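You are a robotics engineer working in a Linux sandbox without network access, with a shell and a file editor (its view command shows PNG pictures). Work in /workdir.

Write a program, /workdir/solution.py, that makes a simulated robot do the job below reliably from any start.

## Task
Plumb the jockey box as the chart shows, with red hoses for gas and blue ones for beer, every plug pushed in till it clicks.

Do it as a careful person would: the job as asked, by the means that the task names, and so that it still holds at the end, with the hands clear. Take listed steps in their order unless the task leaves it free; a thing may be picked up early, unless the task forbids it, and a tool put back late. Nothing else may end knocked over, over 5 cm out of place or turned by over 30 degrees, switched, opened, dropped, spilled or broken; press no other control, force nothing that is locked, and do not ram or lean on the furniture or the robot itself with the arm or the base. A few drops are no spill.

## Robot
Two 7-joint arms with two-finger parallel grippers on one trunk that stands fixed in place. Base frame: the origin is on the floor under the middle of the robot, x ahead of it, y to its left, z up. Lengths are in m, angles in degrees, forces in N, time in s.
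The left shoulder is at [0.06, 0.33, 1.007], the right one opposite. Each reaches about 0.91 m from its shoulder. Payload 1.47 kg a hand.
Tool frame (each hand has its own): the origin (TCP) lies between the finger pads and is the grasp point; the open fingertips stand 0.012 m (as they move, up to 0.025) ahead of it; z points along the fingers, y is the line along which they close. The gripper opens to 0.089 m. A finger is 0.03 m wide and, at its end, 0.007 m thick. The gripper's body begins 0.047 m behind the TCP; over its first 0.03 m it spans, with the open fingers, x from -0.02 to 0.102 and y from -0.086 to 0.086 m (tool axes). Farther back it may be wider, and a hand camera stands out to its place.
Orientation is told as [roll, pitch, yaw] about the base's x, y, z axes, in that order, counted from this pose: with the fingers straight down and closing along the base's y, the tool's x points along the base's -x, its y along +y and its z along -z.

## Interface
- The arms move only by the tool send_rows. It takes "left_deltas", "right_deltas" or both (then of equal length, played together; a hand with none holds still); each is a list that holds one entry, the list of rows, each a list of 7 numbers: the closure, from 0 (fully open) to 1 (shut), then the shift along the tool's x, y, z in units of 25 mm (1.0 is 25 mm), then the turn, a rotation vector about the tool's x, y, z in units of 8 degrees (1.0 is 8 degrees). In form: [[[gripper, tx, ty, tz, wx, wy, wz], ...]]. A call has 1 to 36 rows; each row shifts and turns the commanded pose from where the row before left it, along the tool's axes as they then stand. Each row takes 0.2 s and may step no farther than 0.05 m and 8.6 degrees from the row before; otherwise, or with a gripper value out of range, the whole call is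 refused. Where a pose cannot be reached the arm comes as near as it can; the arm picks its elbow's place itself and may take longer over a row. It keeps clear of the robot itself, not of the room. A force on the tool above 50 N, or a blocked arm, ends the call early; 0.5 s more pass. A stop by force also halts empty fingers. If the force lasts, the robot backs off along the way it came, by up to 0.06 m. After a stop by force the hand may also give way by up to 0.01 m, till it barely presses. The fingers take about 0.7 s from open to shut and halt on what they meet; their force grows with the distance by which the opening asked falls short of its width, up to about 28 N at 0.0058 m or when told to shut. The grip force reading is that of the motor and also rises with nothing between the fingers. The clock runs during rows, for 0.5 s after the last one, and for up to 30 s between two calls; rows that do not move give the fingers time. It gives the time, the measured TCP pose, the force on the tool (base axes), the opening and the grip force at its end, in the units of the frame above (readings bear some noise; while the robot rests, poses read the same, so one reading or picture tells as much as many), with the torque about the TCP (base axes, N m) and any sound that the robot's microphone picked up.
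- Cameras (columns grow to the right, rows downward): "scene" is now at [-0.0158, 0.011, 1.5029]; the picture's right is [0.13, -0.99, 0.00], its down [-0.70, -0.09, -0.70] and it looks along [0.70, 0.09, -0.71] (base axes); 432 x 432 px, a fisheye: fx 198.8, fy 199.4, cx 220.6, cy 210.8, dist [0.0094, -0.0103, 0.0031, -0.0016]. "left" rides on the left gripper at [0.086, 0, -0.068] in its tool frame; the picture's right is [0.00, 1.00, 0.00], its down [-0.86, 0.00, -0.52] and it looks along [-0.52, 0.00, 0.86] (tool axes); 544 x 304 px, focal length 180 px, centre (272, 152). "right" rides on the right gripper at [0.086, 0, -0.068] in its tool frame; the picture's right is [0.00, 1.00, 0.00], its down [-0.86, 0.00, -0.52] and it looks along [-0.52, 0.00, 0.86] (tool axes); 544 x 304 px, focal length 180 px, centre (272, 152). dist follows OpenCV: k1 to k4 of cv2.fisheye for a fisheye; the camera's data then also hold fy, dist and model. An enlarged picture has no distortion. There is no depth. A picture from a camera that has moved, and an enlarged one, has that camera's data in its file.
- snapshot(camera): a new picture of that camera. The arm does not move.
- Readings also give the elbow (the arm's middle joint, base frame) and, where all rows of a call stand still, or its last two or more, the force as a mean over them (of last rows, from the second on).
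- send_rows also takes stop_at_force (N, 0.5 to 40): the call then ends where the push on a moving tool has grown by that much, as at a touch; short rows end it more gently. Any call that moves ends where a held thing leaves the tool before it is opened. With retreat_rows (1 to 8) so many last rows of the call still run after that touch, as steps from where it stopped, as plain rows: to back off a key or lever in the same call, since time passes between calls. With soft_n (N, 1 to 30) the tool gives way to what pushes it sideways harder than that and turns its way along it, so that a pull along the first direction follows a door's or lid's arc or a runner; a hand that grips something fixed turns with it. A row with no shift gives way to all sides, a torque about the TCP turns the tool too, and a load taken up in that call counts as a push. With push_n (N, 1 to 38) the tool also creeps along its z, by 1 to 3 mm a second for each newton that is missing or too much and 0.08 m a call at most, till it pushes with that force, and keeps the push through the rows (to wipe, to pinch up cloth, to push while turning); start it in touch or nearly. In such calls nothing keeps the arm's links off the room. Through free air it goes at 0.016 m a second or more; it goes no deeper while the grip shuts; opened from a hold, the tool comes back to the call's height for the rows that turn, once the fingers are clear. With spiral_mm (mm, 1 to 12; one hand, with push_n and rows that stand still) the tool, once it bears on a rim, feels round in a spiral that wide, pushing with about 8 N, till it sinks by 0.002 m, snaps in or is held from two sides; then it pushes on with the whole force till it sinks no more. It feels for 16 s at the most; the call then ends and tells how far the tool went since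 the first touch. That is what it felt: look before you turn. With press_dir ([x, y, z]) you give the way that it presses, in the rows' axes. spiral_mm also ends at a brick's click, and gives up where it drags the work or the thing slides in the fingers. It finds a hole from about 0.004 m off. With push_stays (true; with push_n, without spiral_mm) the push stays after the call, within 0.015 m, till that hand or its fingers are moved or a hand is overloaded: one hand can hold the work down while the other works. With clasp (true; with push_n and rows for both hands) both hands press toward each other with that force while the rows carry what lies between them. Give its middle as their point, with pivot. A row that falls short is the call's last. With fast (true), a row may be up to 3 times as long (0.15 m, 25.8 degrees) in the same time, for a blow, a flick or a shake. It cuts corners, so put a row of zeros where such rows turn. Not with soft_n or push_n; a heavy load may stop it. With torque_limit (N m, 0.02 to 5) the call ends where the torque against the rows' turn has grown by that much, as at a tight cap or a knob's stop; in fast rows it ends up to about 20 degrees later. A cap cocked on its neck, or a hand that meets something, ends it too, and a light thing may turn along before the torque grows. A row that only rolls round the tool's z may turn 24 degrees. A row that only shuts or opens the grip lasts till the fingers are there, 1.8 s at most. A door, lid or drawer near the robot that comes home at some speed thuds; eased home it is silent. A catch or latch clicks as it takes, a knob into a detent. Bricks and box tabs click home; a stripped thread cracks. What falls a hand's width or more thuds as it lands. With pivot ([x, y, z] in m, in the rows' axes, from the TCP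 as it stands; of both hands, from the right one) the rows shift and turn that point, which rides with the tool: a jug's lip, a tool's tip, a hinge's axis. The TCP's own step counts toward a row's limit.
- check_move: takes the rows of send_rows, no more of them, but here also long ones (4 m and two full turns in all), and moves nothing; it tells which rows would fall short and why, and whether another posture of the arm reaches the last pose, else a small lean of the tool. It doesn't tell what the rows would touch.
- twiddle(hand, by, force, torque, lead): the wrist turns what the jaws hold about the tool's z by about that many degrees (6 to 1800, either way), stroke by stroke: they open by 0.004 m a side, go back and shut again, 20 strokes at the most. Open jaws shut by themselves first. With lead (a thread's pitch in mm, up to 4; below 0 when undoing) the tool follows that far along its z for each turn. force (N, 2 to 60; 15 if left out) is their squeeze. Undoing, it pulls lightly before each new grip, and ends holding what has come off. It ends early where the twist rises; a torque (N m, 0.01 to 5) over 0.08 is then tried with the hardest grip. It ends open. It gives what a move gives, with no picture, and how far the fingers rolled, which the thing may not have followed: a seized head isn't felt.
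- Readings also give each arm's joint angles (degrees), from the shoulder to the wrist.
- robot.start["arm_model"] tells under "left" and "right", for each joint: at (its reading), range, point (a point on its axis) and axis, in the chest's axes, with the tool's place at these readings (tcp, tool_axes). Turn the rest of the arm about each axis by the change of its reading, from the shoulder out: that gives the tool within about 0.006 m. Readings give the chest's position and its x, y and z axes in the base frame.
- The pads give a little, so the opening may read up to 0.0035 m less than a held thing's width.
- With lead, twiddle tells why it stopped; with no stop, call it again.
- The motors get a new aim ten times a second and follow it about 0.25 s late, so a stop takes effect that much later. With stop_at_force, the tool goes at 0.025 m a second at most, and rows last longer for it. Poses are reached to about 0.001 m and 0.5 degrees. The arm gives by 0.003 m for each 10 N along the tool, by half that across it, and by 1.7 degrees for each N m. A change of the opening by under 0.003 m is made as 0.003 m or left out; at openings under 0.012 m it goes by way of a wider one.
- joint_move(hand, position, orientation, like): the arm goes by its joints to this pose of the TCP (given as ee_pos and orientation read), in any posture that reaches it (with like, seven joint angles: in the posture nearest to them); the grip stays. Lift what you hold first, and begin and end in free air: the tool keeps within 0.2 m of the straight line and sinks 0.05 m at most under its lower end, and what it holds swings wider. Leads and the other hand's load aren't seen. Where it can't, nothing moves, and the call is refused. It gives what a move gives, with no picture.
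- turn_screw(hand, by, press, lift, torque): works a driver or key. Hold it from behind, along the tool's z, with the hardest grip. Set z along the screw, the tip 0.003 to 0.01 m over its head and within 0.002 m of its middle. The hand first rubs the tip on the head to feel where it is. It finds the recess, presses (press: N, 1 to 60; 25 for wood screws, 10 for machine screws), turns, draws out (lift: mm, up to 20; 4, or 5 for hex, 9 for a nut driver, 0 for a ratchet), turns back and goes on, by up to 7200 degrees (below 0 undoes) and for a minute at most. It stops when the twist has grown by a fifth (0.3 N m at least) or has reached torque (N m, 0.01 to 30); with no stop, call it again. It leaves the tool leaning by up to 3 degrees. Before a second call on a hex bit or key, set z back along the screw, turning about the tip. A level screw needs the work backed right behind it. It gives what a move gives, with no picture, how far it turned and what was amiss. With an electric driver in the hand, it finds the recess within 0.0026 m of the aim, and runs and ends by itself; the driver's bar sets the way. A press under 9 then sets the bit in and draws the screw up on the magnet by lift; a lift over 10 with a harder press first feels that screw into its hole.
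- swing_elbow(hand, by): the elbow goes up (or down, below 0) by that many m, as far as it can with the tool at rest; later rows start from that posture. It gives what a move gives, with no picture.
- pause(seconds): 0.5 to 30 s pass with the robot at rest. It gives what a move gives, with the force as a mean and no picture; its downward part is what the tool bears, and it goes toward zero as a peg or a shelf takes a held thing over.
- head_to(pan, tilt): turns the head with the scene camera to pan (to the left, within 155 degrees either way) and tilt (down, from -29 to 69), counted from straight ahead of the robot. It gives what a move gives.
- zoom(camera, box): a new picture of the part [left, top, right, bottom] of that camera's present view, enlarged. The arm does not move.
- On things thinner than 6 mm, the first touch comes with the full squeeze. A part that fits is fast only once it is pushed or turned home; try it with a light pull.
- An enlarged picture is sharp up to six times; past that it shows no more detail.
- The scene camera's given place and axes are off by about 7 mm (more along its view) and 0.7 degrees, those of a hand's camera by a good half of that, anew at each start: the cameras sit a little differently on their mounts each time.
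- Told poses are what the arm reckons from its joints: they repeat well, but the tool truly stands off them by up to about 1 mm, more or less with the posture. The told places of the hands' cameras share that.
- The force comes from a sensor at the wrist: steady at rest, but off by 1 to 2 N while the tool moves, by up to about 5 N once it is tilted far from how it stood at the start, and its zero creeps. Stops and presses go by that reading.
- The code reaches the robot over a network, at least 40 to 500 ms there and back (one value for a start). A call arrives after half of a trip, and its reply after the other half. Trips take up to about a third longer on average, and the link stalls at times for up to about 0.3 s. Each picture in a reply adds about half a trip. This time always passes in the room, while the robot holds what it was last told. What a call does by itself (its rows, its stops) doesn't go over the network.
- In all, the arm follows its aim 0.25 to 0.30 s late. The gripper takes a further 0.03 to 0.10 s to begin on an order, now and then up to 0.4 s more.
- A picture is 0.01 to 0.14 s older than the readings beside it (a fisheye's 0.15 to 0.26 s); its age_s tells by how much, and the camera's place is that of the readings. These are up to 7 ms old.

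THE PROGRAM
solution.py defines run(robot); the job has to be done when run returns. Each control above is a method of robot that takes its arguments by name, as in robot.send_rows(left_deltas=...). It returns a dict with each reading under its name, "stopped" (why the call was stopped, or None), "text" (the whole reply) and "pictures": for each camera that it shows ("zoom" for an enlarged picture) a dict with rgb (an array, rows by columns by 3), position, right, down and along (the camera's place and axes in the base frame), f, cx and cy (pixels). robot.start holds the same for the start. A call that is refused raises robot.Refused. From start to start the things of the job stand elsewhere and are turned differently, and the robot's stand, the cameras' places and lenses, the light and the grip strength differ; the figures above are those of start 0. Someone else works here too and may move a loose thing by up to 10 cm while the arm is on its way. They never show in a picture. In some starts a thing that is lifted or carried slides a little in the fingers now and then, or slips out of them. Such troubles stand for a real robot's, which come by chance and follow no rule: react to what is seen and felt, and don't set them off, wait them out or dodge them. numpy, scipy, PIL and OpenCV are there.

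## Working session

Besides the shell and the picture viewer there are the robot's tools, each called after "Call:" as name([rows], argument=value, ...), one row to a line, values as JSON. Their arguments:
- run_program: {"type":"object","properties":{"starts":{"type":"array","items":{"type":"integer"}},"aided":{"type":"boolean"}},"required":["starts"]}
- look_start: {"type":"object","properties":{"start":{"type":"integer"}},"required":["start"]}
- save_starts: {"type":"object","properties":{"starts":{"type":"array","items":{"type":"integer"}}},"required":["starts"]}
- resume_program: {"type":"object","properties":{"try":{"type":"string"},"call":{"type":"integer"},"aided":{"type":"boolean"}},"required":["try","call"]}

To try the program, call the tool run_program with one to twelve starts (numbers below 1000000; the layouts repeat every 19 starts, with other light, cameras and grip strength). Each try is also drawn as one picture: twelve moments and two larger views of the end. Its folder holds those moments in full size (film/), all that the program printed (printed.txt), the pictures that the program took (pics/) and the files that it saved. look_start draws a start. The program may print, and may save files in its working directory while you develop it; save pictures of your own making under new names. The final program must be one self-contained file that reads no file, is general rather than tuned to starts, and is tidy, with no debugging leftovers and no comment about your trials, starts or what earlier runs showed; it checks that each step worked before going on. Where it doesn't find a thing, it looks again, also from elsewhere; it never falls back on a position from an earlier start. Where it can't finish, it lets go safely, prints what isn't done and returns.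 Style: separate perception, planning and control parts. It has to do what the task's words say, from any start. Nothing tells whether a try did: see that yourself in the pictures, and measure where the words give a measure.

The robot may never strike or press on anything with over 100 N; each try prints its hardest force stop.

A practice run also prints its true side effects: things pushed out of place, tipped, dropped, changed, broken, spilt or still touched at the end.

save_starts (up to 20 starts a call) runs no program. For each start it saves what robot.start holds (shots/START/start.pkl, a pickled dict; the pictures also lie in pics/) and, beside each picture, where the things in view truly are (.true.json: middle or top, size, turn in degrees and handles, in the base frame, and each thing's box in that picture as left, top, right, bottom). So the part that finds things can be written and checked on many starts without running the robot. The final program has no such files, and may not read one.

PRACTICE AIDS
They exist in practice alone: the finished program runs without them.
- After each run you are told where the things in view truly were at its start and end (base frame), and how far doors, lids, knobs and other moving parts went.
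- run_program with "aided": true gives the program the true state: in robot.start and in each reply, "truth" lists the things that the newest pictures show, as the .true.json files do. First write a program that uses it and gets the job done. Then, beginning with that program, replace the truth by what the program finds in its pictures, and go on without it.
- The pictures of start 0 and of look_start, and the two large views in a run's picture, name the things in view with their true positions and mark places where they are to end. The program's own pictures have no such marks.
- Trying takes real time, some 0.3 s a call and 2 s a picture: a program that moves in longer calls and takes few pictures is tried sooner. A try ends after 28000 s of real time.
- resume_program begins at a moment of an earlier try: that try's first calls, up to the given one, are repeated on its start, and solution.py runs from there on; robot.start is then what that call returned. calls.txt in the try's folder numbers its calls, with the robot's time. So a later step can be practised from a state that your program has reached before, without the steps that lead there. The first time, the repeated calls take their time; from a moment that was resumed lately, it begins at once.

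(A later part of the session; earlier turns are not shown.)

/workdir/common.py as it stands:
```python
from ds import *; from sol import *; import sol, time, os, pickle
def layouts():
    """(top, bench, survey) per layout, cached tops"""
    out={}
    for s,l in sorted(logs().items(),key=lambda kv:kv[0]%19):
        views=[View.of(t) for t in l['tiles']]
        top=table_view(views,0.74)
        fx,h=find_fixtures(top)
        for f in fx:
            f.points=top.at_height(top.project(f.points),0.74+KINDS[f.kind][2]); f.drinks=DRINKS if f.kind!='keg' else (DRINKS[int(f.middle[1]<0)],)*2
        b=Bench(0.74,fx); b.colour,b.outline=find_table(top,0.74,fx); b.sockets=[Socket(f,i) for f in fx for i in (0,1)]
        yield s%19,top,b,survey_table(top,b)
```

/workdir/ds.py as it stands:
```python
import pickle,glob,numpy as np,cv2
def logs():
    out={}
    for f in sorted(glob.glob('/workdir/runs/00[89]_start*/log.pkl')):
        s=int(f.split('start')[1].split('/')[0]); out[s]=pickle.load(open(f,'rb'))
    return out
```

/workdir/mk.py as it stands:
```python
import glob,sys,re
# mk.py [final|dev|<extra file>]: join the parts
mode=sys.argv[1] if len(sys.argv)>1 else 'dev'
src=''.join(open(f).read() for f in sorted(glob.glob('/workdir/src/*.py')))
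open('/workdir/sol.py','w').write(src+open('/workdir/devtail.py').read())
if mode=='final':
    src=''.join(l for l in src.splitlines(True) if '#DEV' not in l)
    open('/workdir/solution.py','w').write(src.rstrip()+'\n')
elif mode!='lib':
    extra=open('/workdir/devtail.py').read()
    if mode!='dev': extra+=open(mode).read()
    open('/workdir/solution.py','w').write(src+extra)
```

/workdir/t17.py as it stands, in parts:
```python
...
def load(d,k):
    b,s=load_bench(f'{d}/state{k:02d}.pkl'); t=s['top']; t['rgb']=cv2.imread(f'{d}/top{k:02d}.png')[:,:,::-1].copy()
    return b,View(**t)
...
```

```bash
cd /workdir && cat src/6*.py
```

```text
# ======================================================================================
# Control
# ======================================================================================

FULL_OPENING = 0.0888
PARK_POSTURE = (40, -65, -30, 130, -30, 110, -115)
CAMERA_PLACE = np.array([0.086, 0.0, -0.068])
CAMERA_AXES = np.array([[0.0, 1.0, 0.0], [-0.855, 0.0, -0.519], [-0.519, 0.0, 0.855]]).T


class Link:
    """Gives the robot its orders and keeps the newest readings."""

    def __init__(self, robot):
        self.robot, self.reply, self.clicks = robot, robot.start, 0

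    def order(self, control, **arguments):
        try:
            self.reply = getattr(self.robot, control)(**arguments)
        except self.robot.Refused as refusal:
            raise Trouble(f"the robot refused a move ({refusal})")
        self.clicks += "snap" in self.reply["text"] or "click" in self.reply["text"]

    @property
    def stopped(self):
        return self.reply["stopped"]

    @property
    def touched(self):
        """Whether the last move was ended by a force."""
        return "force" in (self.stopped or "")


class Hand:
    """One arm with its gripper and its camera."""

    def __init__(self, link, name):
        self.link, self.robot, self.name = link, link.robot, name
        self.pose, self.closure = park_pose(name), 0.0
        self.mount = np.zeros(6)

    def read(self, what):
        return np.array(self.link.reply[f"{self.name}_{what}"], float)

    @property
    def tool(self):
        return self.read("ee_pos"), Rotation.from_euler("xyz", self.read("orientation"), degrees=True).as_matrix() @ FINGERS_DOWN

    @property
    def point(self):
        """The measured place of the point between the fingertips."""
        tcp, axes = self.tool
        return tcp + axes @ HOLD_POINT

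    @property
    def force(self):
        return self.read("ft_force")

    @property
    def holds_plug(self):
        return 0.0135 < self.read("width") < 0.0195

    @property
    def holds_hose(self):
        return 0.002 < self.read("width") < 0.0105

    @property
    def here(self):
        """The measured pose; `pose` is the one last asked for."""
        pitch, roll, yaw = Rotation.from_matrix(self.tool[1] @ FINGERS_DOWN).as_euler("yxz")
        return pose_at(self.point, self.pose[3] + wrap(yaw - self.pose[3]), pitch, roll)

    @property
    def is_parked(self):
        return np.linalg.norm(self.point - park_pose(self.name)[:3]) < 0.02

    def rows(self, poses):
        (tcp, axes), rows = self.tool, []
        for next_tcp, next_axes in zip(*tool_of(poses)):
            shift, twist = (next_tcp - tcp) @ axes / 0.025, np.degrees(rotvec_of(axes.T @ next_axes)) / 8
            rows.append([self.closure, *shift.tolist(), *twist.tolist()])
            tcp, axes = next_tcp, next_axes
        return rows

    def send(self, rows, **options):
        send_together([self], [rows], **options)

    def reaches(self, waypoints):
        """Whether the arm could pass through these poses from where it is."""
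        poses = through(self.pose, waypoints, step=0.3, twist=0.6)
        try:
            answer = self.robot.check_move(**{f"{self.name}_deltas": [self.rows(poses)]})
        except self.robot.Refused as refusal:
            note("   refused", refusal)  #DEV
            return False
        if "every row is in reach" not in answer["text"]: note("   check", len(poses), answer["text"][:300])  #DEV
        return "every row is in reach" in answer["text"]

    def distances(self, poses):
        """How far the hand is from each of these poses, turns counted in."""
        (tcp, axes), (tcps, all_axes) = self.tool, tool_of(poses)
        return np.linalg.norm(tcps - tcp, axis=1) + 0.1 * np.linalg.norm(all_axes - axes, axis=(1, 2))

    def move(self, *waypoints, **options):
        return move_together([self], [waypoints], **options)

    def nudge(self, shift, twist=np.zeros(3)):
        """Shift and turn the hand's aim a little, whatever it presses on."""
        axes = self.tool[1]
        self.send([[self.closure, *(shift @ axes / 0.025).tolist(), *(np.degrees(twist @ axes) / 8).tolist()]])

    def go(self, *waypoints, **options):
        if not self.move(*waypoints, **options):
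            raise Trouble(f"the {self.name} hand was stopped on its way")

    def jaws(self, opening):
        self.closure = float(np.clip(1 - opening / FULL_OPENING, 0, 1))
        self.send([[self.closure] + [0.0] * 6])

    def settle_in_park(self):
        """Go by the joints to the waiting posture."""
        self.pose = park_pose(self.name)
        tcp, axes = tool_of(self.pose)
        angles = Rotation.from_matrix(axes @ FINGERS_DOWN).as_euler("xyz", degrees=True)
        self.link.order("joint_move", hand=self.name, position=tcp.tolist(), orientation=angles.tolist(), like=list(PARK_POSTURE))

    def raw_view(self, points=None, margin=0.03):
        """A picture from the hand's camera, enlarged round these points if any are given."""
        if points is None:
            return View.of(self.robot.snapshot(camera=self.name)["pictures"][self.name])
        tcp, axes = self.tool
        camera = View(None, tcp + axes @ CAMERA_PLACE, axes @ CAMERA_AXES, 180.0, np.array([272.0, 152.0]))
        pixels = camera.project(points)
        spare = margin * camera.f / np.linalg.norm(np.mean(points, 0) - camera.position)
        half = np.clip(np.max((np.ptp(pixels, axis=0) / 2 + spare) / camera.centre), 1 / 6, 1) * camera.centre
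        middle = np.clip((pixels.min(0) + pixels.max(0)) / 2, half, 2 * camera.centre - half)
        box = np.round(np.r_[middle - half, middle + half]).astype(int).tolist()
        return View.of(self.robot.zoom(camera=self.name, box=box)["pictures"]["zoom"])

    def view(self, points=None, margin=0.03):
        return self.raw_view(points, margin).corrected(self.mount)


def send_together(hands, rows, **options):
    hands[0].link.order("send_rows", **{f"{hand.name}_deltas": [some] for hand, some in zip(hands, rows)}, **options)
    for hand in hands: trace(hand, options)  #DEV


def move_together(hands, ways, step=0.035, **options):
    """Take the hands through their waypoints in step; True if nothing stopped them on the way."""
    poses = through(np.array([hand.here for hand in hands]), np.swapaxes(ways, 0, 1), step=step)
    for first in range(0, len(poses), 36):
        parts = np.swapaxes(poses[first:first + 36], 0, 1)
        send_together(hands, [hand.rows(part) for hand, part in zip(hands, parts)], **options)
        away = np.max([hand.distances(part) for hand, part in zip(hands, parts)], axis=0)
        arrived = away[-1] < 0.02 and not hands[0].link.stopped
        for hand, part in zip(hands, parts):
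            hand.pose = part[-1 if arrived else away.argmin()]
        if not arrived:
            return False
    return True


class Head:
    """The scene camera, which looks the table over in enlarged tiles."""
    TILES = [(x, y) for y in (-0.31, 0.13) for x in (-0.88, -0.44, 0, 0.44, 0.88)]
    ANGLES = [(0, 57), (10, 53), (-10, 53), (0, 62)]

    def __init__(self, robot):
        self.robot, self.lens = robot, robot.start["pictures"]["scene"]
        self.mount, self.angles = np.zeros(6), itertools.cycle(self.ANGLES)

    def take_next_angle(self):
        pan, tilt = next(self.angles)
        self.robot.head_to(pan=pan, tilt=tilt)
        self.robot.pause(seconds=0.5)

    def pixel(self, x, y):
        """Where the fisheye shows the direction (x, y, 1) of the camera's frame."""
        lens, slope = self.lens, np.hypot(x, y) + 1e-9
        angle = np.arctan(slope)
        angle *= 1 + sum(k * angle ** (2 * i + 2) for i, k in enumerate(lens["dist"]))
        return lens["cx"] + lens["f"] * angle * x / slope, lens["cy"] + lens["fy"] * angle * y / slope

    def tile(self, x, y, half=0.23):
        box = [self.pixel(x - half, y)[0], self.pixel(x, y - half)[1],
               self.pixel(x + half, y)[0], self.pixel(x, y + half)[1]]
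        return View.of(self.robot.zoom(camera="scene", box=[round(edge) for edge in box])["pictures"]["zoom"])

    def raw_views(self):
        return [self.tile(x, y) for x, y in self.TILES]

    def views(self):
        return [view.corrected(self.mount) for view in self.raw_views()]
```

```bash
cd /workdir && cat src/7*.py; cat devtail.py
```

```text
# ======================================================================================
# The job
# ======================================================================================

USUAL_TABLE = 0.74
MOST_ROUNDS, MOST_TIDYING = 40, 7
WIDE_OPENING = 0.08
# A pull on a finished hose with more than this many newtons could rock its keg.
GENTLE = 6
START_GAP = 0.005
HARDEST_PUSH = 25
SEARCH = 0.001 * np.array([(0, 0), (0, 1.8), (0, -1.8), (2, 0), (-2, 0), (0, 3.6), (0, -3.6),
                           (2, 2.5), (-2, 2.5), (2, -2.5), (-2, -2.5)])
ROCKING = np.array([(0, 1, 0), (0, 0, 0.6), (0, -1, 0), (0, 0, -0.6)])


class Job:
    def __init__(self, robot):
        self.link, self.head, self.bench = Link(robot), Head(robot), None
        self.hands = {name: Hand(self.link, name) for name in HANDS}

    # ---- Getting to know the bench ----

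    def find_bench(self):
        """Look from one angle after another till all the fixtures show; give the pictures in which they do."""
        for _ in Head.ANGLES:
            self.head.take_next_angle()
            tiles = self.head.raw_views()
            fixtures, table = find_fixtures(table_view(tiles, USUAL_TABLE))
            if sorted(fixture.kind for fixture in fixtures) == ["box", "keg", "keg", "regulator"]:
                self.bench = Bench(table, fixtures)
                return tiles
        raise Trouble("the two kegs, the regulator and the box were not all found")

    def look_round(self):
        """Measure the sockets and the cameras' mounts, and read which drink each socket is for."""
        tiles, sightings = self.find_bench(), []
        bench, fixtures = self.bench, self.bench.fixtures
        for tile in tiles:
            rings = find_rings(tile)
            sightings += [("scene", tile, fixture, match_rings(tile, rings, fixture, [0, 1], 0.012)) for fixture in fixtures]
        for hand in self.hands.values():
            sightings += self.tour(hand)
        mounts = adjust([sighting for sighting in sightings if sighting[3] is not None], fixtures)
        self.head.mount = mounts["scene"]
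        for name, hand in self.hands.items():
            hand.mount = mounts[name]
        bench.table = float(np.median([fixture.middle[2] - KINDS[fixture.kind][2] for fixture in fixtures]))
        top = table_view([tile.corrected(self.head.mount) for tile in tiles], bench.table)
        bench.colour, bench.outline = find_table(top, bench.table, fixtures)
        for keg, drink in zip(sorted(bench.kegs, key=lambda keg: greenness(top, keg)), DRINKS):
            keg.drinks = (drink, drink)
        for fixture in fixtures:
            if fixture.kind != "keg":
                fixture.drinks = DRINKS if reads_cider(top, fixture, 1) > reads_cider(top, fixture, 0) else DRINKS[::-1]
        bench.sockets = [Socket(fixture, index) for fixture in fixtures for index in (0, 1)]
        note_bench(self, sightings, mounts)  #DEV

    def tour(self, hand):
        """Show a hand's camera the nearest keg and panel from several sides."""
        sightings, side = [], SIDE[hand.name]
        keg, panel = (max((fixture for fixture in self.bench.fixtures if (fixture.kind == "keg") == is_keg),
                          key=lambda fixture: side * fixture.middle[1]) for is_keg in (True, False))
        stops = [(keg, pose_at(keg.middle + [-0.02, 0, 0.15], side * np.radians(yaw), np.radians(pitch)))
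                 for yaw, pitch in ((190, 13), (100, 18), (95, 75), (135, 75))]
        for yaw, rise in ((45, 0.15), (0, 0.09)):
            yaw = bearing(panel.back) + side * np.radians(yaw)
            stops.append((panel, pose_at(panel.middle - 0.2 * heading(yaw) + rise * UP, yaw, -0.2)))
        for fixture, pose in stops:
            ways = ([pose], [aloft(pose, hand.name, self.bench), pose])
            way = next((way for way in ways if way_is_clear([hand.pose] + way, self.bench, 0.04) and hand.reaches(way)), None)
            if way is not None:
                hand.go(*way)
                view = hand.raw_view(fixture.points, 0.07)
                sightings.append((hand.name, view, fixture, match_rings(view, find_rings(view), fixture, [0, 1], 0.06)))
        self.withdraw(hand)
        return sightings

    def look_over(self):
        top = table_view(self.head.views(), self.bench.table)
        follow_fixtures(top, self.bench)
        survey = survey_table(top, self.bench)
        note_survey(self, top, survey)  #DEV
        return survey

    def choose(self, survey, tidy):
        """The best plan that the arms can follow."""
        for plan in plans(survey, self.bench, tidy):
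            ways = [(errand.grasp.hand, errand.waypoints) for errand in plan]
            ways += [(errand.tipping.hand, errand.tipping.waypoints) for errand in plan if errand.tipping]
            if all(self.hands[name].reaches(way) for name, way in ways):
                return plan
        return None

    # ---- Getting away ----

    def shed(self, hand, pull):
        """Get rid of a hose that has caught on the hand and pulls it this way: give way, point the camera
        along the pull so that the hose slides off it, and draw back."""
        hand.move(moved(hand.here, 0.04 * pull), stop_at_force=10)
        pose = hand.here
        yaw = min((bearing(-pull) + 2 * np.pi * turns for turns in (-1, 0, 1)), key=lambda yaw: abs(yaw - pose[3]) + 9 * (not can_face(yaw, hand.name)))
        pose = pose_at(np.r_[pose[:2], max(pose[2], self.bench.table + 0.12)], yaw, -0.7)
        way = [pose, moved(pose, 0.08 * heading(yaw) + 0.03 * UP)]
        if way_is_clear([hand.here] + way, self.bench):
            hand.move(*way, stop_at_force=10)

    def withdraw(self, hand):
        """Feel the way up and over to the waiting place."""
        park, rest = park_pose(hand.name), hand.force
        for _ in range(5):
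            top = aloft(hand.pose, hand.name, self.bench)
            ways = ([top, park], [top, np.r_[park[:3], top[3:]]], [np.r_[top[:3], hand.pose[3:]]])
            if hand.move(*next((way for way in ways if hand.reaches(way)), ways[-1]), stop_at_force=8) or not self.link.touched:
                break
            note("HOOKED", (hand.force - rest).round(1)); note_scene(self)  #DEV
            self.shed(hand, unit(hand.force - rest))
        hand.settle_in_park()

    def leave(self, hand, opening):
        """Let go, back off along the fingers and go to wait."""
        if not hand.is_parked:
            hand.jaws(opening)
            hand.move(moved(hand.here, -0.08 * hand.tool[1][:, 2]), stop_at_force=8)
            self.withdraw(hand)

    # ---- Taking hold ----

    def sight(self, hand, grasp):
        """Look at a plug or hose from close by and say at which pose to take it."""
        point, yaw = grasp.pose[:3], grasp.pose[3]
        view = hand.view([point], 0.045)
        if grasp.plug:
            plug = plug_near(view, point, bearing(grasp.plug.axis), grasp.colour, self.bench)
            found = plug and (plug.at(HOLD_DISTANCE), yaw + wrap(bearing(plug.axis) - bearing(grasp.plug.axis)))
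        else:
            found = hose_near(view, point, yaw, grasp.colour)
        note_sight(view, grasp, found)  #DEV
        if found:
            return pose_at(*found, *grasp.pose[4:])
        if self.bench.missed(grasp.pose):
            return grasp.pose
        raise Trouble(f"the {grasp.colour} hose does not show where it was seen")

    def on_table(self, hand, pose):
        """The pose at which the fingertips, as they stand, would touch the table astride this grasp."""
        return moved(pose, (self.bench.table + fingertip_drop(pose, hand.read("width")) - pose[2]) * rising(pose))

    def touch_table(self, hand, pose):
        """Lower the hand, which is nearly there, till the fingertips just touch the table."""
        low, rest = self.on_table(hand, pose), hand.force[2]
        for _ in range(9):
            hand.nudge(np.r_[0.5 * (low[:2] - hand.point[:2]), -0.001])
            if hand.force[2] - rest > 1.3:
                break
        note("   touch", round((hand.point[2] - low[2]) * 1000, 1), ((hand.point - low[:3])[:2] * 1000).round(1))  #DEV
        if abs(hand.point[2] - low[2]) > 0.004:
            raise Trouble("the fingertips did not come down on the table")
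        hand.nudge((0.0005 + 0.0003 * (hand.force[2] - rest)) * UP)

    def take(self, hand, grasp):
        hand.jaws(grasp.opening)
        hand.go(grasp.approach[0])
        hand.go(*grasp.approach[1:], stop_at_force=8)
        pose = self.sight(hand, grasp)
        low = self.on_table(hand, pose)
        hand.go(moved(low, 0.024 * rising(pose)), stop_at_force=8)
        hand.go(moved(low, 0.0035 * rising(pose)), step=0.003, stop_at_force=4)
        self.touch_table(hand, pose)
        if abs(pose[5]) > 0.2:
            hand.jaws(2 * BODY_RADIUS + 0.003)
            self.touch_table(hand, pose)
        hand.jaws(0)
        if not (hand.holds_plug if grasp.plug else hand.holds_hose):
            raise Trouble("the fingers did not close on the plug or hose alone")
        return Grip.at(pose, hand.point[2] - self.bench.table)

    # ---- Plugging in ----

    def line_up(self, hand, socket, grip):
        """Look at the plug in the fingers and at its socket; give the pose with the tip before the hole."""
        if not hand.holds_plug:
            raise Trouble("the plug has slipped out of the fingers")
        inward = socket.fixture.inward
        view = hand.view([hand.point, socket.point], 0.025)
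        axes = hand.tool[1] @ FINGERS_DOWN @ turn([0, grip.lean, 0])
        shift, tilt, plug_fit = find_held_plug(view, socket.colour, hand.point + axes @ grip.middle, axes)
        point, ring_fit = locate_ring(view, socket.point, inward, socket.colour, 0.014)
        note("   ring", round(ring_fit, 2), ((point - socket.point) * 1000).round(1), "plug", round(plug_fit, 2), (shift * 1000).round(1), np.degrees(tilt).round(1))  #DEV
        note_held(hand, "standoff", grip, view)  #DEV
        if ring_fit < 0.4:
            raise Trouble(f"{socket} is not where it was seen")
        grip = grip.slipped(shift + [0, 0, 0.0005], tilt)
        start = moved(grip.pose_before(socket, hand.pose, START_GAP), point - socket.point)
        if plug_fit < 0.15 or not way_is_clear([start, moved(start, (START_GAP + STEM_END) * inward)], self.bench, -0.002):
            raise Trouble("the plug has slipped in the fingers")
        return start

    def press_in(self, hand, socket, aim, rest):
        """Push on, giving way sideways and rocking the plug so that it cannot wedge, till it clicks."""
        inward, frame = socket.fixture.inward, plug_axes(aim, socket)
        clicks, first = self.link.clicks, hand.point
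        for count in range(22):
            force, (tcp, axes) = hand.force - rest, hand.tool
            rocking = turn(frame @ ROCKING[count % 4] * np.radians(np.clip(0.5 * (count - 3), 0, 4)))
            twist = 0.8 * rotvec_of(rocking @ tool_of(aim)[1] @ axes.T)
            advance = np.clip(0.0007 * (min(13 + 2 * count, HARDEST_PUSH) + force @ inward), -0.003, 0.003)
            hand.nudge(advance * inward + 0.0003 * (force - inward * (force @ inward))
                       + np.cross(twist, tcp - socket.at(0.004)), twist)
            if self.link.clicks > clicks or (hand.point - first) @ inward > STEM_END + 0.003:
                break
        note("   pressed", count, self.link.clicks > clicks, round((hand.point - aim[:3]) @ inward * 1000 - 1000 * START_GAP, 1), ((hand.point - aim[:3]) @ frame * 1000)[1:].round(1), (hand.force - rest).round(1))  #DEV
        hand.nudge(0.0006 * (hand.force - rest))
        return self.link.clicks > clicks

    def push_home(self, hand, socket, grip):
        """Feel for the hole round the place where it was seen, and press the plug in."""
        inward, rest = socket.fixture.inward, hand.force
        start = self.line_up(hand, socket, grip)
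        face, presses = 0.0, 0
        for left, up in SEARCH:
            aim = moved(start, plug_axes(start, socket) @ [0, left, up])
            hand.go(moved(aim, -0.007 * inward), step=0.005, stop_at_force=8)
            hand.move(aim, step=0.004, stop_at_force=6)
            hand.move(moved(aim, (START_GAP + 0.008) * inward), step=0.0016, stop_at_force=9)
            depth = (hand.point - aim[:3]) @ inward - START_GAP
            note("   mouth", left, up, round(depth * 1000, 1))  #DEV
            if not hand.holds_plug or presses == 3:
                break
            if depth > face + 0.0025:
                presses += 1
                if self.press_in(hand, socket, aim, rest):
                    socket.filled = True
                    return
            face = depth if depth < face or presses else face
            hand.move(moved(aim, -0.003 * inward), step=0.004, stop_at_force=15)
        hand.move(moved(start, -LOOK_GAP * inward), step=0.005, stop_at_force=15)
        raise Trouble(f"no click at {socket}")

    # ---- Carrying ----

    def go_back(self, hands, ways):
        """Lead the hands back along these ways from where they have come to."""
        nearest = int(np.argmin(hands[0].distances(np.array(ways[0]))))
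        return move_together(hands, [way[nearest::-1] for way in ways], stop_at_force=10)

    def set_down(self, hand):
        low = np.r_[hand.pose[:2], self.bench.table + fingertip_drop(hand.pose, 0) + 0.002, hand.pose[3:]]
        hand.move(low, step=0.004, stop_at_force=4)

    def put_back(self, errands):
        """Lay a hose back to where it lay."""
        hands = [self.hands[errand.grasp.hand] for errand in errands]
        if hands and self.go_back(hands, [[moved(errand.grasp.pose, 0.015 * rising(errand.grasp.pose))] + errand.lift for errand in errands]):
            for hand in hands:
                self.set_down(hand)

    def put_aside(self, errand, anchor, survey):
        """Lay down the free end of a hose that is plugged in at `anchor`."""
        hand = self.hands[errand.grasp.hand]
        way = next((way for way in ways_aside(errand.grasp, hand.pose, anchor, survey, self.bench) if hand.reaches(way)), None)
        if way and hand.move(*way, stop_at_force=10):
            self.set_down(hand)

    def deliver(self, hand, errand, grip):
        try:
            hand.go(*errand.carry, stop_at_force=10 if errand.socket or errand.tipping else GENTLE)
            if errand.socket:
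                self.push_home(hand, errand.socket, grip)
            else:
                self.set_down(hand)
        except Trouble:
            self.bench.misses.append(errand.carry[-1])
            self.go_back([hand], [errand.lift[-1:] + errand.carry])
            raise

    @contextmanager
    def tipped(self, tipping):
        """Hold a keg tipped back for a while, if the errand asks for that."""
        if tipping is None:
            yield
            return
        hand = self.hands[tipping.hand]
        hand.jaws(WIDE_OPENING)
        hand.go(tipping.approach[0])
        hand.go(*tipping.approach[1:], step=0.01, stop_at_force=8)
        hand.jaws(0)
        try:
            if abs(hand.read("width") - KEG_BLOCK_DEPTH) > 0.006:
                raise Trouble("the fingers did not close on the keg's top")
            hand.go(*tipping.back, step=0.005, stop_at_force=35)
            note_scene(self)  #DEV
            yield
            tipping.keg.points = tipping.upright
        finally:
            self.go_back([hand], [tipping.arc])
            self.leave(hand, WIDE_OPENING)

    def carry_out(self, plan, survey):
        hands, grips, under_way = [self.hands[errand.grasp.hand] for errand in plan], [], []
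        note_plan(plan)  #DEV
        try:
            for hand, busy in zip(hands, plan):
                grips.append(self.take(hand, busy.grasp))
            under_way = list(plan)
            if not move_together(hands, [errand.lift for errand in plan], stop_at_force=GENTLE):
                raise Trouble("the hose could not be lifted")
            note_scene(self)  #DEV
            for hand, busy, grip in zip(hands, plan, grips):
                with self.tipped(busy.tipping):
                    self.deliver(hand, busy, grip)
                note_scene(self)  #DEV
                under_way.remove(busy)
                self.leave(hand, busy.grasp.opening)
        except Trouble as trouble:
            print(f"{trouble}; trying again")
            note("TROUBLE", trouble)  #DEV
            note_scene(self)  #DEV
            self.bench.misses.append(busy.grasp.pose)
            holding = [errand for errand in under_way if self.hands[errand.grasp.hand].read("width") > 0.002]
            if holding and plan[0].socket and plan[0].socket.filled:
                self.put_aside(holding[0], plan[0].socket, survey)
            else:
                self.put_back(holding)
            for hand, errand in zip(hands, plan):
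                self.leave(hand, errand.grasp.opening)

    # ---- The whole job ----

    def let_go(self):
        for hand in self.hands.values():
            with suppress(Trouble):
                self.leave(hand, max(hand.read("width"), PLUG_OPENINGS[0]))

    def plumb(self):
        """Look, plan and act, again and again, till every socket has its plug."""
        blanks = shifts = 0
        for _ in range(MOST_ROUNDS):
            if all(socket.filled for socket in self.bench.sockets) or blanks > len(Head.ANGLES):
                break
            survey = self.look_over()
            plan = self.choose(survey, tidy=shifts < MOST_TIDYING)
            blanks = 0 if plan else blanks + 1
            if plan is None:
                note("NOPLAN")  #DEV
                self.bench.misses.clear()
                self.head.take_next_angle()
                continue
            shifts = 0 if plan[0].socket else shifts + 1
            with suppress(Trouble):
                self.carry_out(plan, survey)
            self.let_go()
        self.look_over()  #DEV

    def work(self):
        for hand in self.hands.values():
            hand.settle_in_park()
        self.look_round()
        self.plumb()
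        left_over = [str(socket) for socket in self.bench.sockets if not socket.filled]
        if left_over:
            raise Trouble("no plug is in " + ", ".join(left_over))


def run(robot):
    job = Job(robot)
    try:
        job.work()
        print("All four hoses are plugged in, each plug with a click.")
    except Trouble as trouble:
        if job.bench:
            job.let_go()
        print(f"The jockey box is not fully plumbed: {trouble}.")


# ---------------- dev only
import pickle as _pk, time as _t
_LOG=open('log.txt','w') if __name__!='sol' else None
def note(*a):
    s=' '.join(str(x) for x in a)
    if _LOG: _LOG.write(s+'\n'); _LOG.flush()
def trace(h,options):
    r=h.link.reply
    extra=[l for l in r['text'].split('\n') if not l.startswith(('left_','right_','chest','head pan','time_s')) and 'joints allow' not in l and l.strip()]
    n=h.name
    note(f"   t{r['time_s']} {n[0]} {h.point.round(4).tolist()} {r[n+'_orientation']} F{r[n+'_ft_force']} T{r[n+'_torque']} w{r[n+'_width']} q{np.round(r[n+'_joint angles']).astype(int).tolist()}",options or '',extra or '')
def keep(name,obj):
    if _LOG: _pk.dump(obj,open(name+'.pkl','wb'))
def plain(v): return dict(rgb=v.rgb,position=v.position,axes=v.axes,f=v.f,centre=v.centre)
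def note_bench(job,sightings,mounts):
    b=job.bench
    note('table',round(b.table,4),[(s[0][0],s[2].kind[:3],s[3] is not None) for s in sightings if s[0]!='scene'])
    note({c:(np.r_[o[:3]*1000,np.degrees(o[3:])]).round(1).tolist() for c,o in mounts.items()})
    for f in b.fixtures: note('  ',f.kind,f.drinks,(f.points*1000).round(1).tolist(),round(np.linalg.norm(f.points[0]-f.points[1])*1000,1))
_N=[0]
def note_survey(job,top,sv):
    _N[0]+=1
    def nm(e): return 'none' if e is None else (f'P({e.face[0]:.2f},{e.face[1]:.2f},{np.degrees(bearing(e.axis)):.0f},{e.score:.2f})' if isinstance(e,Plug) else f'S({e.fixture.kind[:3]},{e.drink})')
    note(f'SURVEY {_N[0]} call {getattr(job.head.robot,"_n","")}',{},[f'{h.colour[0]} {nm(h.ends[0])}-{nm(h.ends[1])} {arc_lengths(h.path)[-1]:.3f} b{sum(h.burdens.values()):.1f}' for h in sv.hoses])
    if not _LOG: return
    a=top.rgb[:,:,::-1].copy()
    cv2.imwrite(f'top{_N[0]:02d}.png',a)
    for h,c in zip(sv.hoses,[(0,255,255),(255,0,255),(0,255,0),(255,255,255)]):
        cv2.polylines(a,[np.round(top.project(h.path)).astype(np.int32)],False,c,2)
    for p in sv.strands: cv2.circle(a,tuple(np.round(top.project([p[0],p[1],job.bench.table])).astype(int)),2,(0,0,0) if p[2]-job.bench.table<0.045 else (0,140,255),-1)
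    for p in sv.plugs:
        u=np.round(top.project([p.at(-0.03),p.at(0.03)])).astype(int); cv2.arrowedLine(a,tuple(u[0]),tuple(u[1]),(0,0,0),2)
    cv2.imwrite(f'sv{_N[0]:02d}.jpg',a)
    b=job.bench
    keep(f'state{_N[0]:02d}',dict(top=dict(plain(top),rgb=None),table=b.table,colour=b.colour,outline=b.outline,fixtures=[(f.kind,f.points,f.drinks) for f in b.fixtures],filled=[s.filled for s in b.sockets],mounts={'scene':job.head.mount,**{n:h.mount for n,h in job.hands.items()}}))
def plan_text(plan):
    out=[]
    for e in plan:
        g=e.grasp; d=np.degrees
        out.append(f"{g.hand[0].upper()} {g.colour[0]}{'' if g.plug else f' hose{g.behind:.2f}'}({g.pose[0]:.2f},{g.pose[1]:.2f},{d(g.pose[3]):.0f}"+(f",r{d(g.pose[5]):.0f}" if g.pose[5] else '')+(' flip' if g.flip else '')+(' TIP' if e.tipping else '')+f") o{g.opening*1000:.0f} -> "
          +(f"{e.socket.fixture.kind[:3]}-{e.socket.drink}@{d(e.carry[-1][3 if e.socket.on_keg else 5]):.0f}" if e.socket else f"({e.carry[-1][0]:.2f},{e.carry[-1][1]:.2f},{d(e.carry[-1][3]):.0f})"))
    return ' & '.join(out)
def note_plan(plan):
    note('PLAN',plan_text(plan))
_H=[0]
def note_held(hand,what,grip,v=None):
    _H[0]+=1
    v=v or hand.view([hand.point],0.03)
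    keep(f'held{_H[0]:02d}',dict(view=plain(v),tool=hand.tool,lean=grip.lean,tip=grip.tip.copy(),what=what,width=hand.read('width'),hand=hand.name))
    note(f'   held{_H[0]:02d}',what,(grip.tip*1000).round(1),'call',getattr(hand.robot,'_n',''))
def load_bench(path):
    s=_pk.load(open(path,'rb'))
    b=Bench(s['table'],[Fixture(k,p,d) for k,p,d in s['fixtures']],s['colour'],s['outline'])
    b.sockets=[Socket(f,i) for f in b.fixtures for i in (0,1)]
    for k,f in zip(b.sockets,s['filled']): k.filled=f
    return b,s
_S=[0,0]
def note_sight(view,grasp,found):
    _S[0]+=1
    if found: note(f'   sight{_S[0]:02d}',((found[0]-grasp.pose[:3])*1000).round(1),np.degrees(found[1]-grasp.pose[3]).round(1))
    else: note(f'   sight{_S[0]:02d} none')
    keep(f'sight{_S[0]:02d}',dict(view=plain(view),pose=grasp.pose,colour=grasp.colour,plug=grasp.plug is not None))
def note_scene(job):
    _S[1]+=1
    a=job.head.robot.zoom(camera='scene',box=[110,105,330,265])['pictures']['zoom']['rgb']
    cv2.imwrite(f'scene{_S[1]:02d}.jpg',a[:,:,::-1]); note(f'   scene{_S[1]:02d} call',getattr(job.head.robot,'_n',''))
def resume_job(robot,d,k):
    robot.start.setdefault('pictures',{})['scene']=robot.snapshot(camera='scene')['pictures']['scene']
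    job=Job(robot)
    job.bench,s=load_bench(f'/workdir/runs/{d}/state{k:02d}.pkl')
    job.head.mount=s['mounts']['scene']
    for n,h in job.hands.items(): h.mount=s['mounts'][n]; h.pose=h.here; h.closure=1-h.read('width')/FULL_OPENING
    return job
```

```bash
cd /workdir && cat t16.py pv.py t17.py sm.py svm.py; ls runs | tail -20
```

```text
from common import *
import sys
# play the planner through with a crude hose model
def follow(h,e):
    g=e.grasp; end=g.plug or min(h.ends,key=lambda x:abs(arc_lengths(h.path_from(x))[np.linalg.norm(h.path_from(x)-g.pose[:3],axis=1).argmin()]+0.02+h.hidden(x)-g.behind))
    tr=h.track(end)[:,:3]; far=h.track(h.other(end))[0,:3]; pts=resampled(np.vstack([tr,far]),0.01); i=int(round(g.behind/0.01))
    goal=e.carry[-1]; ax=heading(goal[3]+g.flip); a=pts[i].copy(); goalp=np.r_[goal[:2],a[2]]
    for t in np.linspace(0,1,60):
        pts[i]=a+t*(goalp-a)
        for j in range(i+1,len(pts)): pts[j]=pts[j-1]+0.01*unit(pts[j]-pts[j-1])
        for j in range(i-1,-1,-1): pts[j]=pts[j+1]+0.01*unit(pts[j]-pts[j+1])
    for j in range(len(pts)):
        d=abs(j-i); w=(1 if j<i and g.behind<0.16 else max(0,1-d/12)); pts[j]=w*(pts[i]+ax*0.01*(i-j))+(1-w)*pts[j]
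    def plug(p,q):
        ax=unit((p-q)*[1,1,0]); return Plug(h.colour,np.r_[p[:2],0.7485]-HOLD_DISTANCE*ax,ax,0.99)
    return Hose(h.colour,(plug(pts[0],pts[3]),plug(pts[-1],pts[-4])),resampled(pts[2:-2],0.002))
def redo(sv,hs,strands):
    return Survey([e for h in hs for e in h.ends if e],hs,strands,np.vstack([strands]+[h.spots+[dx,0,0] for h in hs for dx in (-0.004,0,0.004)]))
def play(k,top,b,sv):
    out=[]; n=0; T=0; ims=[]
    for it in range(16):
        if not sv.hoses: break
        t0=time.time(); P=next(plans(sv,b,n<7),None); T=max(T,time.time()-t0)
        im=top.rgb[:,:,::-1]//3+150
        for h in sv.hoses: cv2.polylines(im,[np.round(top.project(h.path)).astype(np.int32)],False,(0,0,255) if h.colour=='red' else (255,0,0),5); [cv2.circle(im,tuple(np.round(top.project(e.at(-0.015))).astype(int)),12,(0,0,0),-1) for e in h.ends if e]
        for p in sv.strands: cv2.circle(im,tuple(np.round(top.project([p[0],p[1],b.table])).astype(int)),3,(0,120,0),-1)
        ims.append(cv2.resize(im[150:900,150:1550],(336,180),interpolation=cv2.INTER_AREA))
        if P is None: out.append('NONE'); break
        g=P[0].grasp; h=min((x for x in sv.hoses if x.colour==g.colour),key=lambda x:np.linalg.norm((x.spots-g.pose[:3])[:,:2],axis=1).min())
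        rest=[x for x in sv.hoses if x is not h]
        for x in rest: x.burdens.pop(h,None)
        if len(P)==2:
            for e in P: e.socket.filled=True
            out.append(f"[{P[0].socket.fixture.kind[:3]}-{P[0].socket.drink[0]} x{h.path[:,0].mean():.2f}"+(f" b{sum(h.burdens.values()):.1f}" if h.burdens else '')+"]"); n=0
            sv=redo(sv,rest,np.vstack([sv.strands,expected_course(P[0].socket,b)]))
        elif P[0].socket: out.append('ONE '+plan_text(P)); break
        else:
            out.append(re.sub(r' o\d\d','',plan_text(P)).replace('0.','.').replace(' -> ','>')); n+=1
            new=follow(h,P[0]); new.burdens={}; sv=redo(sv,rest+[new],sv.strands)
    print(k,f'{T:.0f}s',' '.join(out),flush=True); pickle.dump(ims,open(f'/tmp/play{k}.pkl','wb'))
import re
if not os.path.exists('/tmp/lay.pkl') or 'new' in sys.argv: pickle.dump(list(layouts()),open('/tmp/lay.pkl','wb'))
LAY=[l for l in pickle.load(open('/tmp/lay.pkl','rb')) if len([a for a in sys.argv[1:] if a!='new'])==0 or str(l[0]) in sys.argv[1:]]
import multiprocessing as mp
with mp.Pool(2) as p: p.starmap(play,LAY,1)
import pickle,sys,cv2,numpy as np
rows=[]
for k in sys.argv[1:]:
    ims=pickle.load(open(f'/tmp/play{k}.pkl','rb'))[:10]
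    cv2.putText(ims[0],k,(5,25),0,0.8,(0,0,0),2)
    while len(ims)%5: ims.append(ims[0]*0)
    rows+=[np.hstack(ims[i:i+5]) for i in range(0,len(ims),5)]
cv2.imwrite('v/a.png',np.vstack(rows))
from sol import *
import glob,json
def load(d,k):
    b,s=load_bench(f'{d}/state{k:02d}.pkl'); t=s['top']; t['rgb']=cv2.imread(f'{d}/top{k:02d}.png')[:,:,::-1].copy()
    return b,View(**t)
if __name__=='__main__':
    b,top=load('runs/025_start109',1)
    keg=[f for f in b.fixtures if f.kind=='keg'][0]
    v=close_up(top,keg.middle,0.0004,0.09); a=v.rgb[:,:,::-1].copy()
    for i in range(-8,9):
        cv2.line(a,(0,225+25*i),(12,225+25*i),(0,255,255),1); cv2.line(a,(225+25*i,0),(225+25*i,12),(0,255,255),1)
    ps=sorted(glob.glob('runs/025_start109/pics/*.png')+glob.glob('runs/025_start109/pics/*.jpg')); print(len(ps),[p[-16:] for p in ps[10:18]])
    ims=[cv2.resize(cv2.imread(p),(805,450)) for p in ps[13:14]]
    cv2.imwrite('v/a.png',np.hstack([cv2.resize(a,(450,450))]+ims))
from rd import rd
import sys,re,glob
# short summary of logs
for d in sys.argv[1:]:
    d=rd(d)
    print('==',d[-12:],end=''); out=''
    for l in open(d+'/log.txt'):
        l=l.rstrip()
        if l.startswith('SURVEY'):
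            m=re.match(r'SURVEY (\d+) call (\d*) (\{.*?\})',l); c=list(eval(m[3].replace('inf','999')).values())
            out+=f'\n S{m[1]}@{m[2]}'+(f' c{c[0]:.0f},{c[1]:.0f}' if any(0<x<25 for x in c) else '')+(' NONE' if 'none' in l else '')
        elif l.startswith('PLAN'): out+=' '+l[5:].replace('0.','.').replace(' o32','').replace('@-0','').replace(' -> ','>')
        elif l.startswith('   mouth'): out+=' m'+l.split()[-1] if not 3<float(l.split()[-1])<8 else ''
        elif l.startswith('   pressed'):
            t=l.split(); out+=' P'+t[1]+('+' if t[2]=='True' else '-'+t[3])
        elif l.startswith('   ring'):
            t=l.split('plug')[1]; v=[float(x) for x in re.findall(r'-?\d+\.?\d*',t)]
            if float(l.split()[1])<0.6: out+=' r'+l.split()[1]
            if v[0]<0.24 or max(map(abs,v[1:4]))>3 or abs(v[4])>6: out+=' h'+re.sub(r'\s+',' ',t).strip()
        elif l.startswith('   check'): out+='x'
        elif l.startswith('   scene'): last=l.split()[0][5:]; out+=f' s{last}' if out.rstrip()[-1:]=='!' else ''
        elif not l.startswith(('   ','table','{')): out+=' !'+l.replace('TROUBLE ','').replace('the ','')[:60]+'!'
    print(out)
from rd import rd
import sys,glob,cv2,numpy as np
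d=rd(sys.argv[1])
ks=[int(k) for k in sys.argv[2:]] or range(1,len(glob.glob(d+'/sv*.jpg'))+1)
cols=2 if len(ks)<=4 else 3 if len(ks)<=12 else 4
W=1680//cols; ims=[]
for k in ks:
    a=cv2.imread(f'{d}/sv{k:02d}.jpg')[120:900,150:1550]
    a=cv2.resize(a,(W,int(W*780/1400)),interpolation=cv2.INTER_AREA); cv2.putText(a,str(k),(5,25),0,0.8,(0,255,255),2); ims.append(a)
while len(ims)%cols: ims.append(ims[0]*0)
cv2.imwrite('/workdir/v/sv.png',np.vstack([np.hstack(ims[i:i+cols]) for i in range(0,len(ims),cols)]))
023_start85
023_start89
023_start92
023_start93
024_start107
024_start109
024_start96
025_start107
025_start109
025_start96
026_start89
027_start89
028_start114
028_start115
028_start117
028_start118
028_start119
028_start126
028_start128
028_start129
```

```bash
cd /workdir && cat common.py; python mk.py lib; time python t16.py; python - <<'E'
from common import *
L=pickle.load(open('/tmp/lay.pkl','rb'))
ims=[]
for k,top,b,sv in L:
    a=cv2.resize(top.rgb[120:900,150:1550,::-1],(420,234),interpolation=cv2.INTER_AREA); cv2.putText(a,str(k),(5,25),0,0.8,(0,255,255),2); ims.append(a)
while len(ims)%4: ims.append(ims[0]*0)
cv2.imwrite('v/a.png',np.vstack([np.hstack(ims[i:i+4]) for i in range(0,len(ims),4)]))
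E
```

```text
from ds import *; from sol import *; import sol, time, os, pickle
def layouts():
    """(top, bench, survey) per layout, cached tops"""
    out={}
    for s,l in sorted(logs().items(),key=lambda kv:kv[0]%19):
        views=[View.of(t) for t in l['tiles']]
        top=table_view(views,0.74)
        fx,h=find_fixtures(top)
        for f in fx:
            f.points=top.at_height(top.project(f.points),0.74+KINDS[f.kind][2]); f.drinks=DRINKS if f.kind!='keg' else (DRINKS[int(f.middle[1]<0)],)*2
        b=Bench(0.74,fx); b.colour,b.outline=find_table(top,0.74,fx); b.sockets=[Socket(f,i) for f in fx for i in (0,1)]
        yield s%19,top,b,survey_table(top,b)
1 1s R r hose.04(.47,-.13,-99)>(.32,-.31,-90) L r(.52,.56,260 flip)>(.49,.64,270) L b(.49,.28,87,r-17)>(.31,.30,90) [reg-c x0.46] L r hose.15(.48,.12,103,r-11)>(.28,.11,90) [box-s x0.36] ONE L b(0.31,0.30,108,r-9) o27 -> box-cider@-0
0 1s R r hose.10(.65,-.11,-100,r11)>(.58,-.07,-90) [reg-c x0.61] [box-s x0.60] R r(.52,-.25,-92)>(.44,-.30,-90) L b(.49,.43,91)>(.49,.52,90) [box-c x0.49] ONE L r(0.44,-0.30,257,r9) o27 -> reg-stout@-0
2 1s [box-s x0.51 b0.5] [reg-c x0.49] L b(.36,.25,91)>(.38,.48,90) L r hose.13(.39,.23,270 flip)>(.44,.27,270) [reg-s x0.42] [box-c x0.36]
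3 1s L r(.52,.28,70)>(.47,.44,90) [box-s x0.45] R r(.51,-.31,-86,r24)>(.41,-.36,-90) R r(.41,-.36,-104)>(.41,-.56,-90) L r hose.04(.50,.07,106)>(.40,.10,90) L r(.47,.44,94)>(.49,.48,90) [reg-c x0.48] [box-c x0.46] [reg-s x0.47]
4 1s R b(.43,-.55,-101)>(.43,-.62,-90) L r(.40,.28,93,r-9)>(.35,.30,90) R r hose.04(.25,-.33,-132)>(.34,-.39,-90) [box-s x0.44] [reg-c x0.40] R b(.28,-.51,-92)>(.26,-.62,-90) [reg-s x0.34] [box-c x0.26]
5 1s R r hose.06(.31,-.23,-168)>(.43,-.42,-90) [reg-c x0.44] R b(.57,-.44,-259 flip)>(.58,-.52,-250) [reg-s x0.44] L b(.46,.13,87)>(.34,.08,90) R b(.57,-.45,-266 flip)>(.43,-.46,-270) L b(.40,.07,180)>(.34,.04,110) [box-s x0.42] [box-c x0.49]
7 1s [box-s x0.52] R r hose.10(.50,-.08,-99)>(.38,-.05,-90) [reg-c x0.55] [box-c x0.44] [reg-s x0.46]
6 1s R b(.55,-.49,-89)>(.55,-.54,-90) L b(.55,.15,85,r-24)>(.44,.12,110) L b(.44,.12,128)>(.37,.14,90) R b(.55,-.43,-274 flip)>(.49,-.44,-270) L b hose.04(.43,.10,176)>(.39,.04,110) R b(.51,-.40,-315 flip)>(.40,-.40,-290) L b hose.04(.45,.06,214)>(.39,.02,110) [box-s x0.47] R b(.43,-.38,-176)>(.38,-.38,-110) R r hose.06(.53,-.24,-85)>(.47,-.24,-90) [reg-c x0.50] [reg-s x0.42] [box-c x0.51]
9 2s L r(.39,.35,91)>(.38,.40,90) [box-s x0.36] L r(.38,.40,91)>(.37,.44,90) [reg-c x0.31] [box-c x0.25] L r hose.36(.38,.11,102 flip)>(.25,.11,90) L r(.38,.35,275 flip)>(.22,.54,290) R r(.43,-.03,-70,r17)>(.26,-.12,-90) [reg-s x0.35]
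8 2s [box-s x0.27] L b hose.30(.35,-.06,94)>(.26,-.11,90) R b(.37,-.38,-98)>(.35,-.60,-90) R r hose.09(.38,-.12,-106)>(.32,-.15,-90) L b hose.09(.33,-.04,53)>(.28,.03,90) [reg-c x0.34] R r(.40,-.37,-270 flip)>(.31,-.36,-250) [box-c x0.34] R r(.31,-.36,-269 flip)>(.28,-.44,-270) R r hose.30(.41,-.10,-83 flip)>(.26,-.07,-90) L r hose.30(.27,-.06,60)>(.28,.37,90) L r(.28,.07,95 flip)>(.32,.30,250) L r(.32,.30,72)>(.34,.40,70) L r(.34,.40,73)>(.37,.50,70) L r(.37,.50,71)>(.49,.56,70) L r(.49,.56,60)>(.56,.58,50)
11 1s L r(.42,.38,87,r-17)>(.41,.48,90) [reg-c x0.40] [box-s x0.33 b1.0] L r(.34,.37,85)>(.35,.56,90) R r(.37,-.12,-103)>(.25,-.10,-90) [box-c x0.29] [reg-s x0.34]
10 1s R r hose.12(.35,-.23,-113)>(.34,-.42,-90) R r(.31,-.30,-95)>(.23,-.26,-110) [reg-c x0.37] R b(.39,-.58,-89)>(.44,-.66,-70) [reg-s x0.34] [box-s x0.36] [box-c x0.27]
13 1s L r(.40,.19,114,r-24)>(.26,.22,110) [reg-c x0.40] [box-s x0.38] [box-c x0.29] [reg-s x0.33]
12 2s R r hose.06(.58,-.07,-98,r11 TIP)>(.42,-.32,-110) L b(.48,.44,90)>(.49,.54,90) [box-s x0.48] [box-c x0.40] L r(.36,.35,97)>(.41,.62,90) [reg-c x0.39] R r(.40,-.38,-110)>(.40,-.52,-110) R r hose.24(.54,-.12,-298)>(.40,.01,-270) R r(.41,-.37,-285 flip)>(.41,-.44,-270) R r(.41,-.44,-90)>(.41,-.50,-90) R r(.41,-.50,-90)>(.40,-.54,-110) R r hose.13(.42,-.41,-92)>(.53,-.44,-50) ONE R r(0.61,-0.54,-50) o32 -> reg-stout@17
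14 4s L b(.50,.23,96,r-24 TIP)>(.44,.54,90) R r(.46,-.28,-273 flip)>(.38,-.50,-270) [reg-c x0.46] [box-s x0.34] [reg-s x0.38] L b(.44,.54,273 flip)>(.44,.62,270) L b hose.37(.49,.29,99,r-11 flip)>(.37,.20,70) L b(.45,.50,279 flip)>(.38,.56,270) L b(.38,.56,101)>(.40,.62,90) L b hose.09(.51,.11,93,r-11 flip)>(.32,.07,90) [box-c x0.43]
15 1s L r(.36,.30,94)>(.32,.46,90) R r(.41,-.21,-89)>(.29,-.22,-90) [reg-c x0.47] [box-s x0.38 b0.2] [box-c x0.33] [reg-s x0.36]
16 1s R r(.52,-.29,-90,r9)>(.53,-.42,-90) [reg-c x0.53] R b(.48,-.39,-90)>(.47,-.44,-90) [box-s x0.48] R r(.38,-.24,-93)>(.38,-.30,-90) [box-c x0.40] [reg-s x0.43]
17 1s R r hose.15(.47,-.14,-91)>(.35,-.29,-90) R r hose.08(.44,-.09,-91)>(.41,-.32,-90) [reg-c x0.42] L r(.36,.27,100)>(.35,.32,90) [box-s x0.38] [reg-s x0.41] [box-c x0.31]
18 2s L r(.40,.42,89,r-17)>(.28,.56,110) [box-s x0.30] [reg-c x0.39] L b hose.09(.35,.31,264,r11 flip)>(.28,.33,270) [box-c x0.34] L r(.40,.60,87)>(.38,.64,90) L r(.38,.64,94)>(.50,.66,70) L r hose.32(.37,.36,269)>(.31,.26,250) L r hose.29(.31,.26,75 flip)>(.31,.16,70) L r hose.32(.31,.16,70 flip)>(.31,.02,70) L r hose.13(.31,.20,247 flip)>(.31,.13,90) [reg-s x0.31]
real	1m4.368s
user	1m54.422s
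sys	0m1.572s
```

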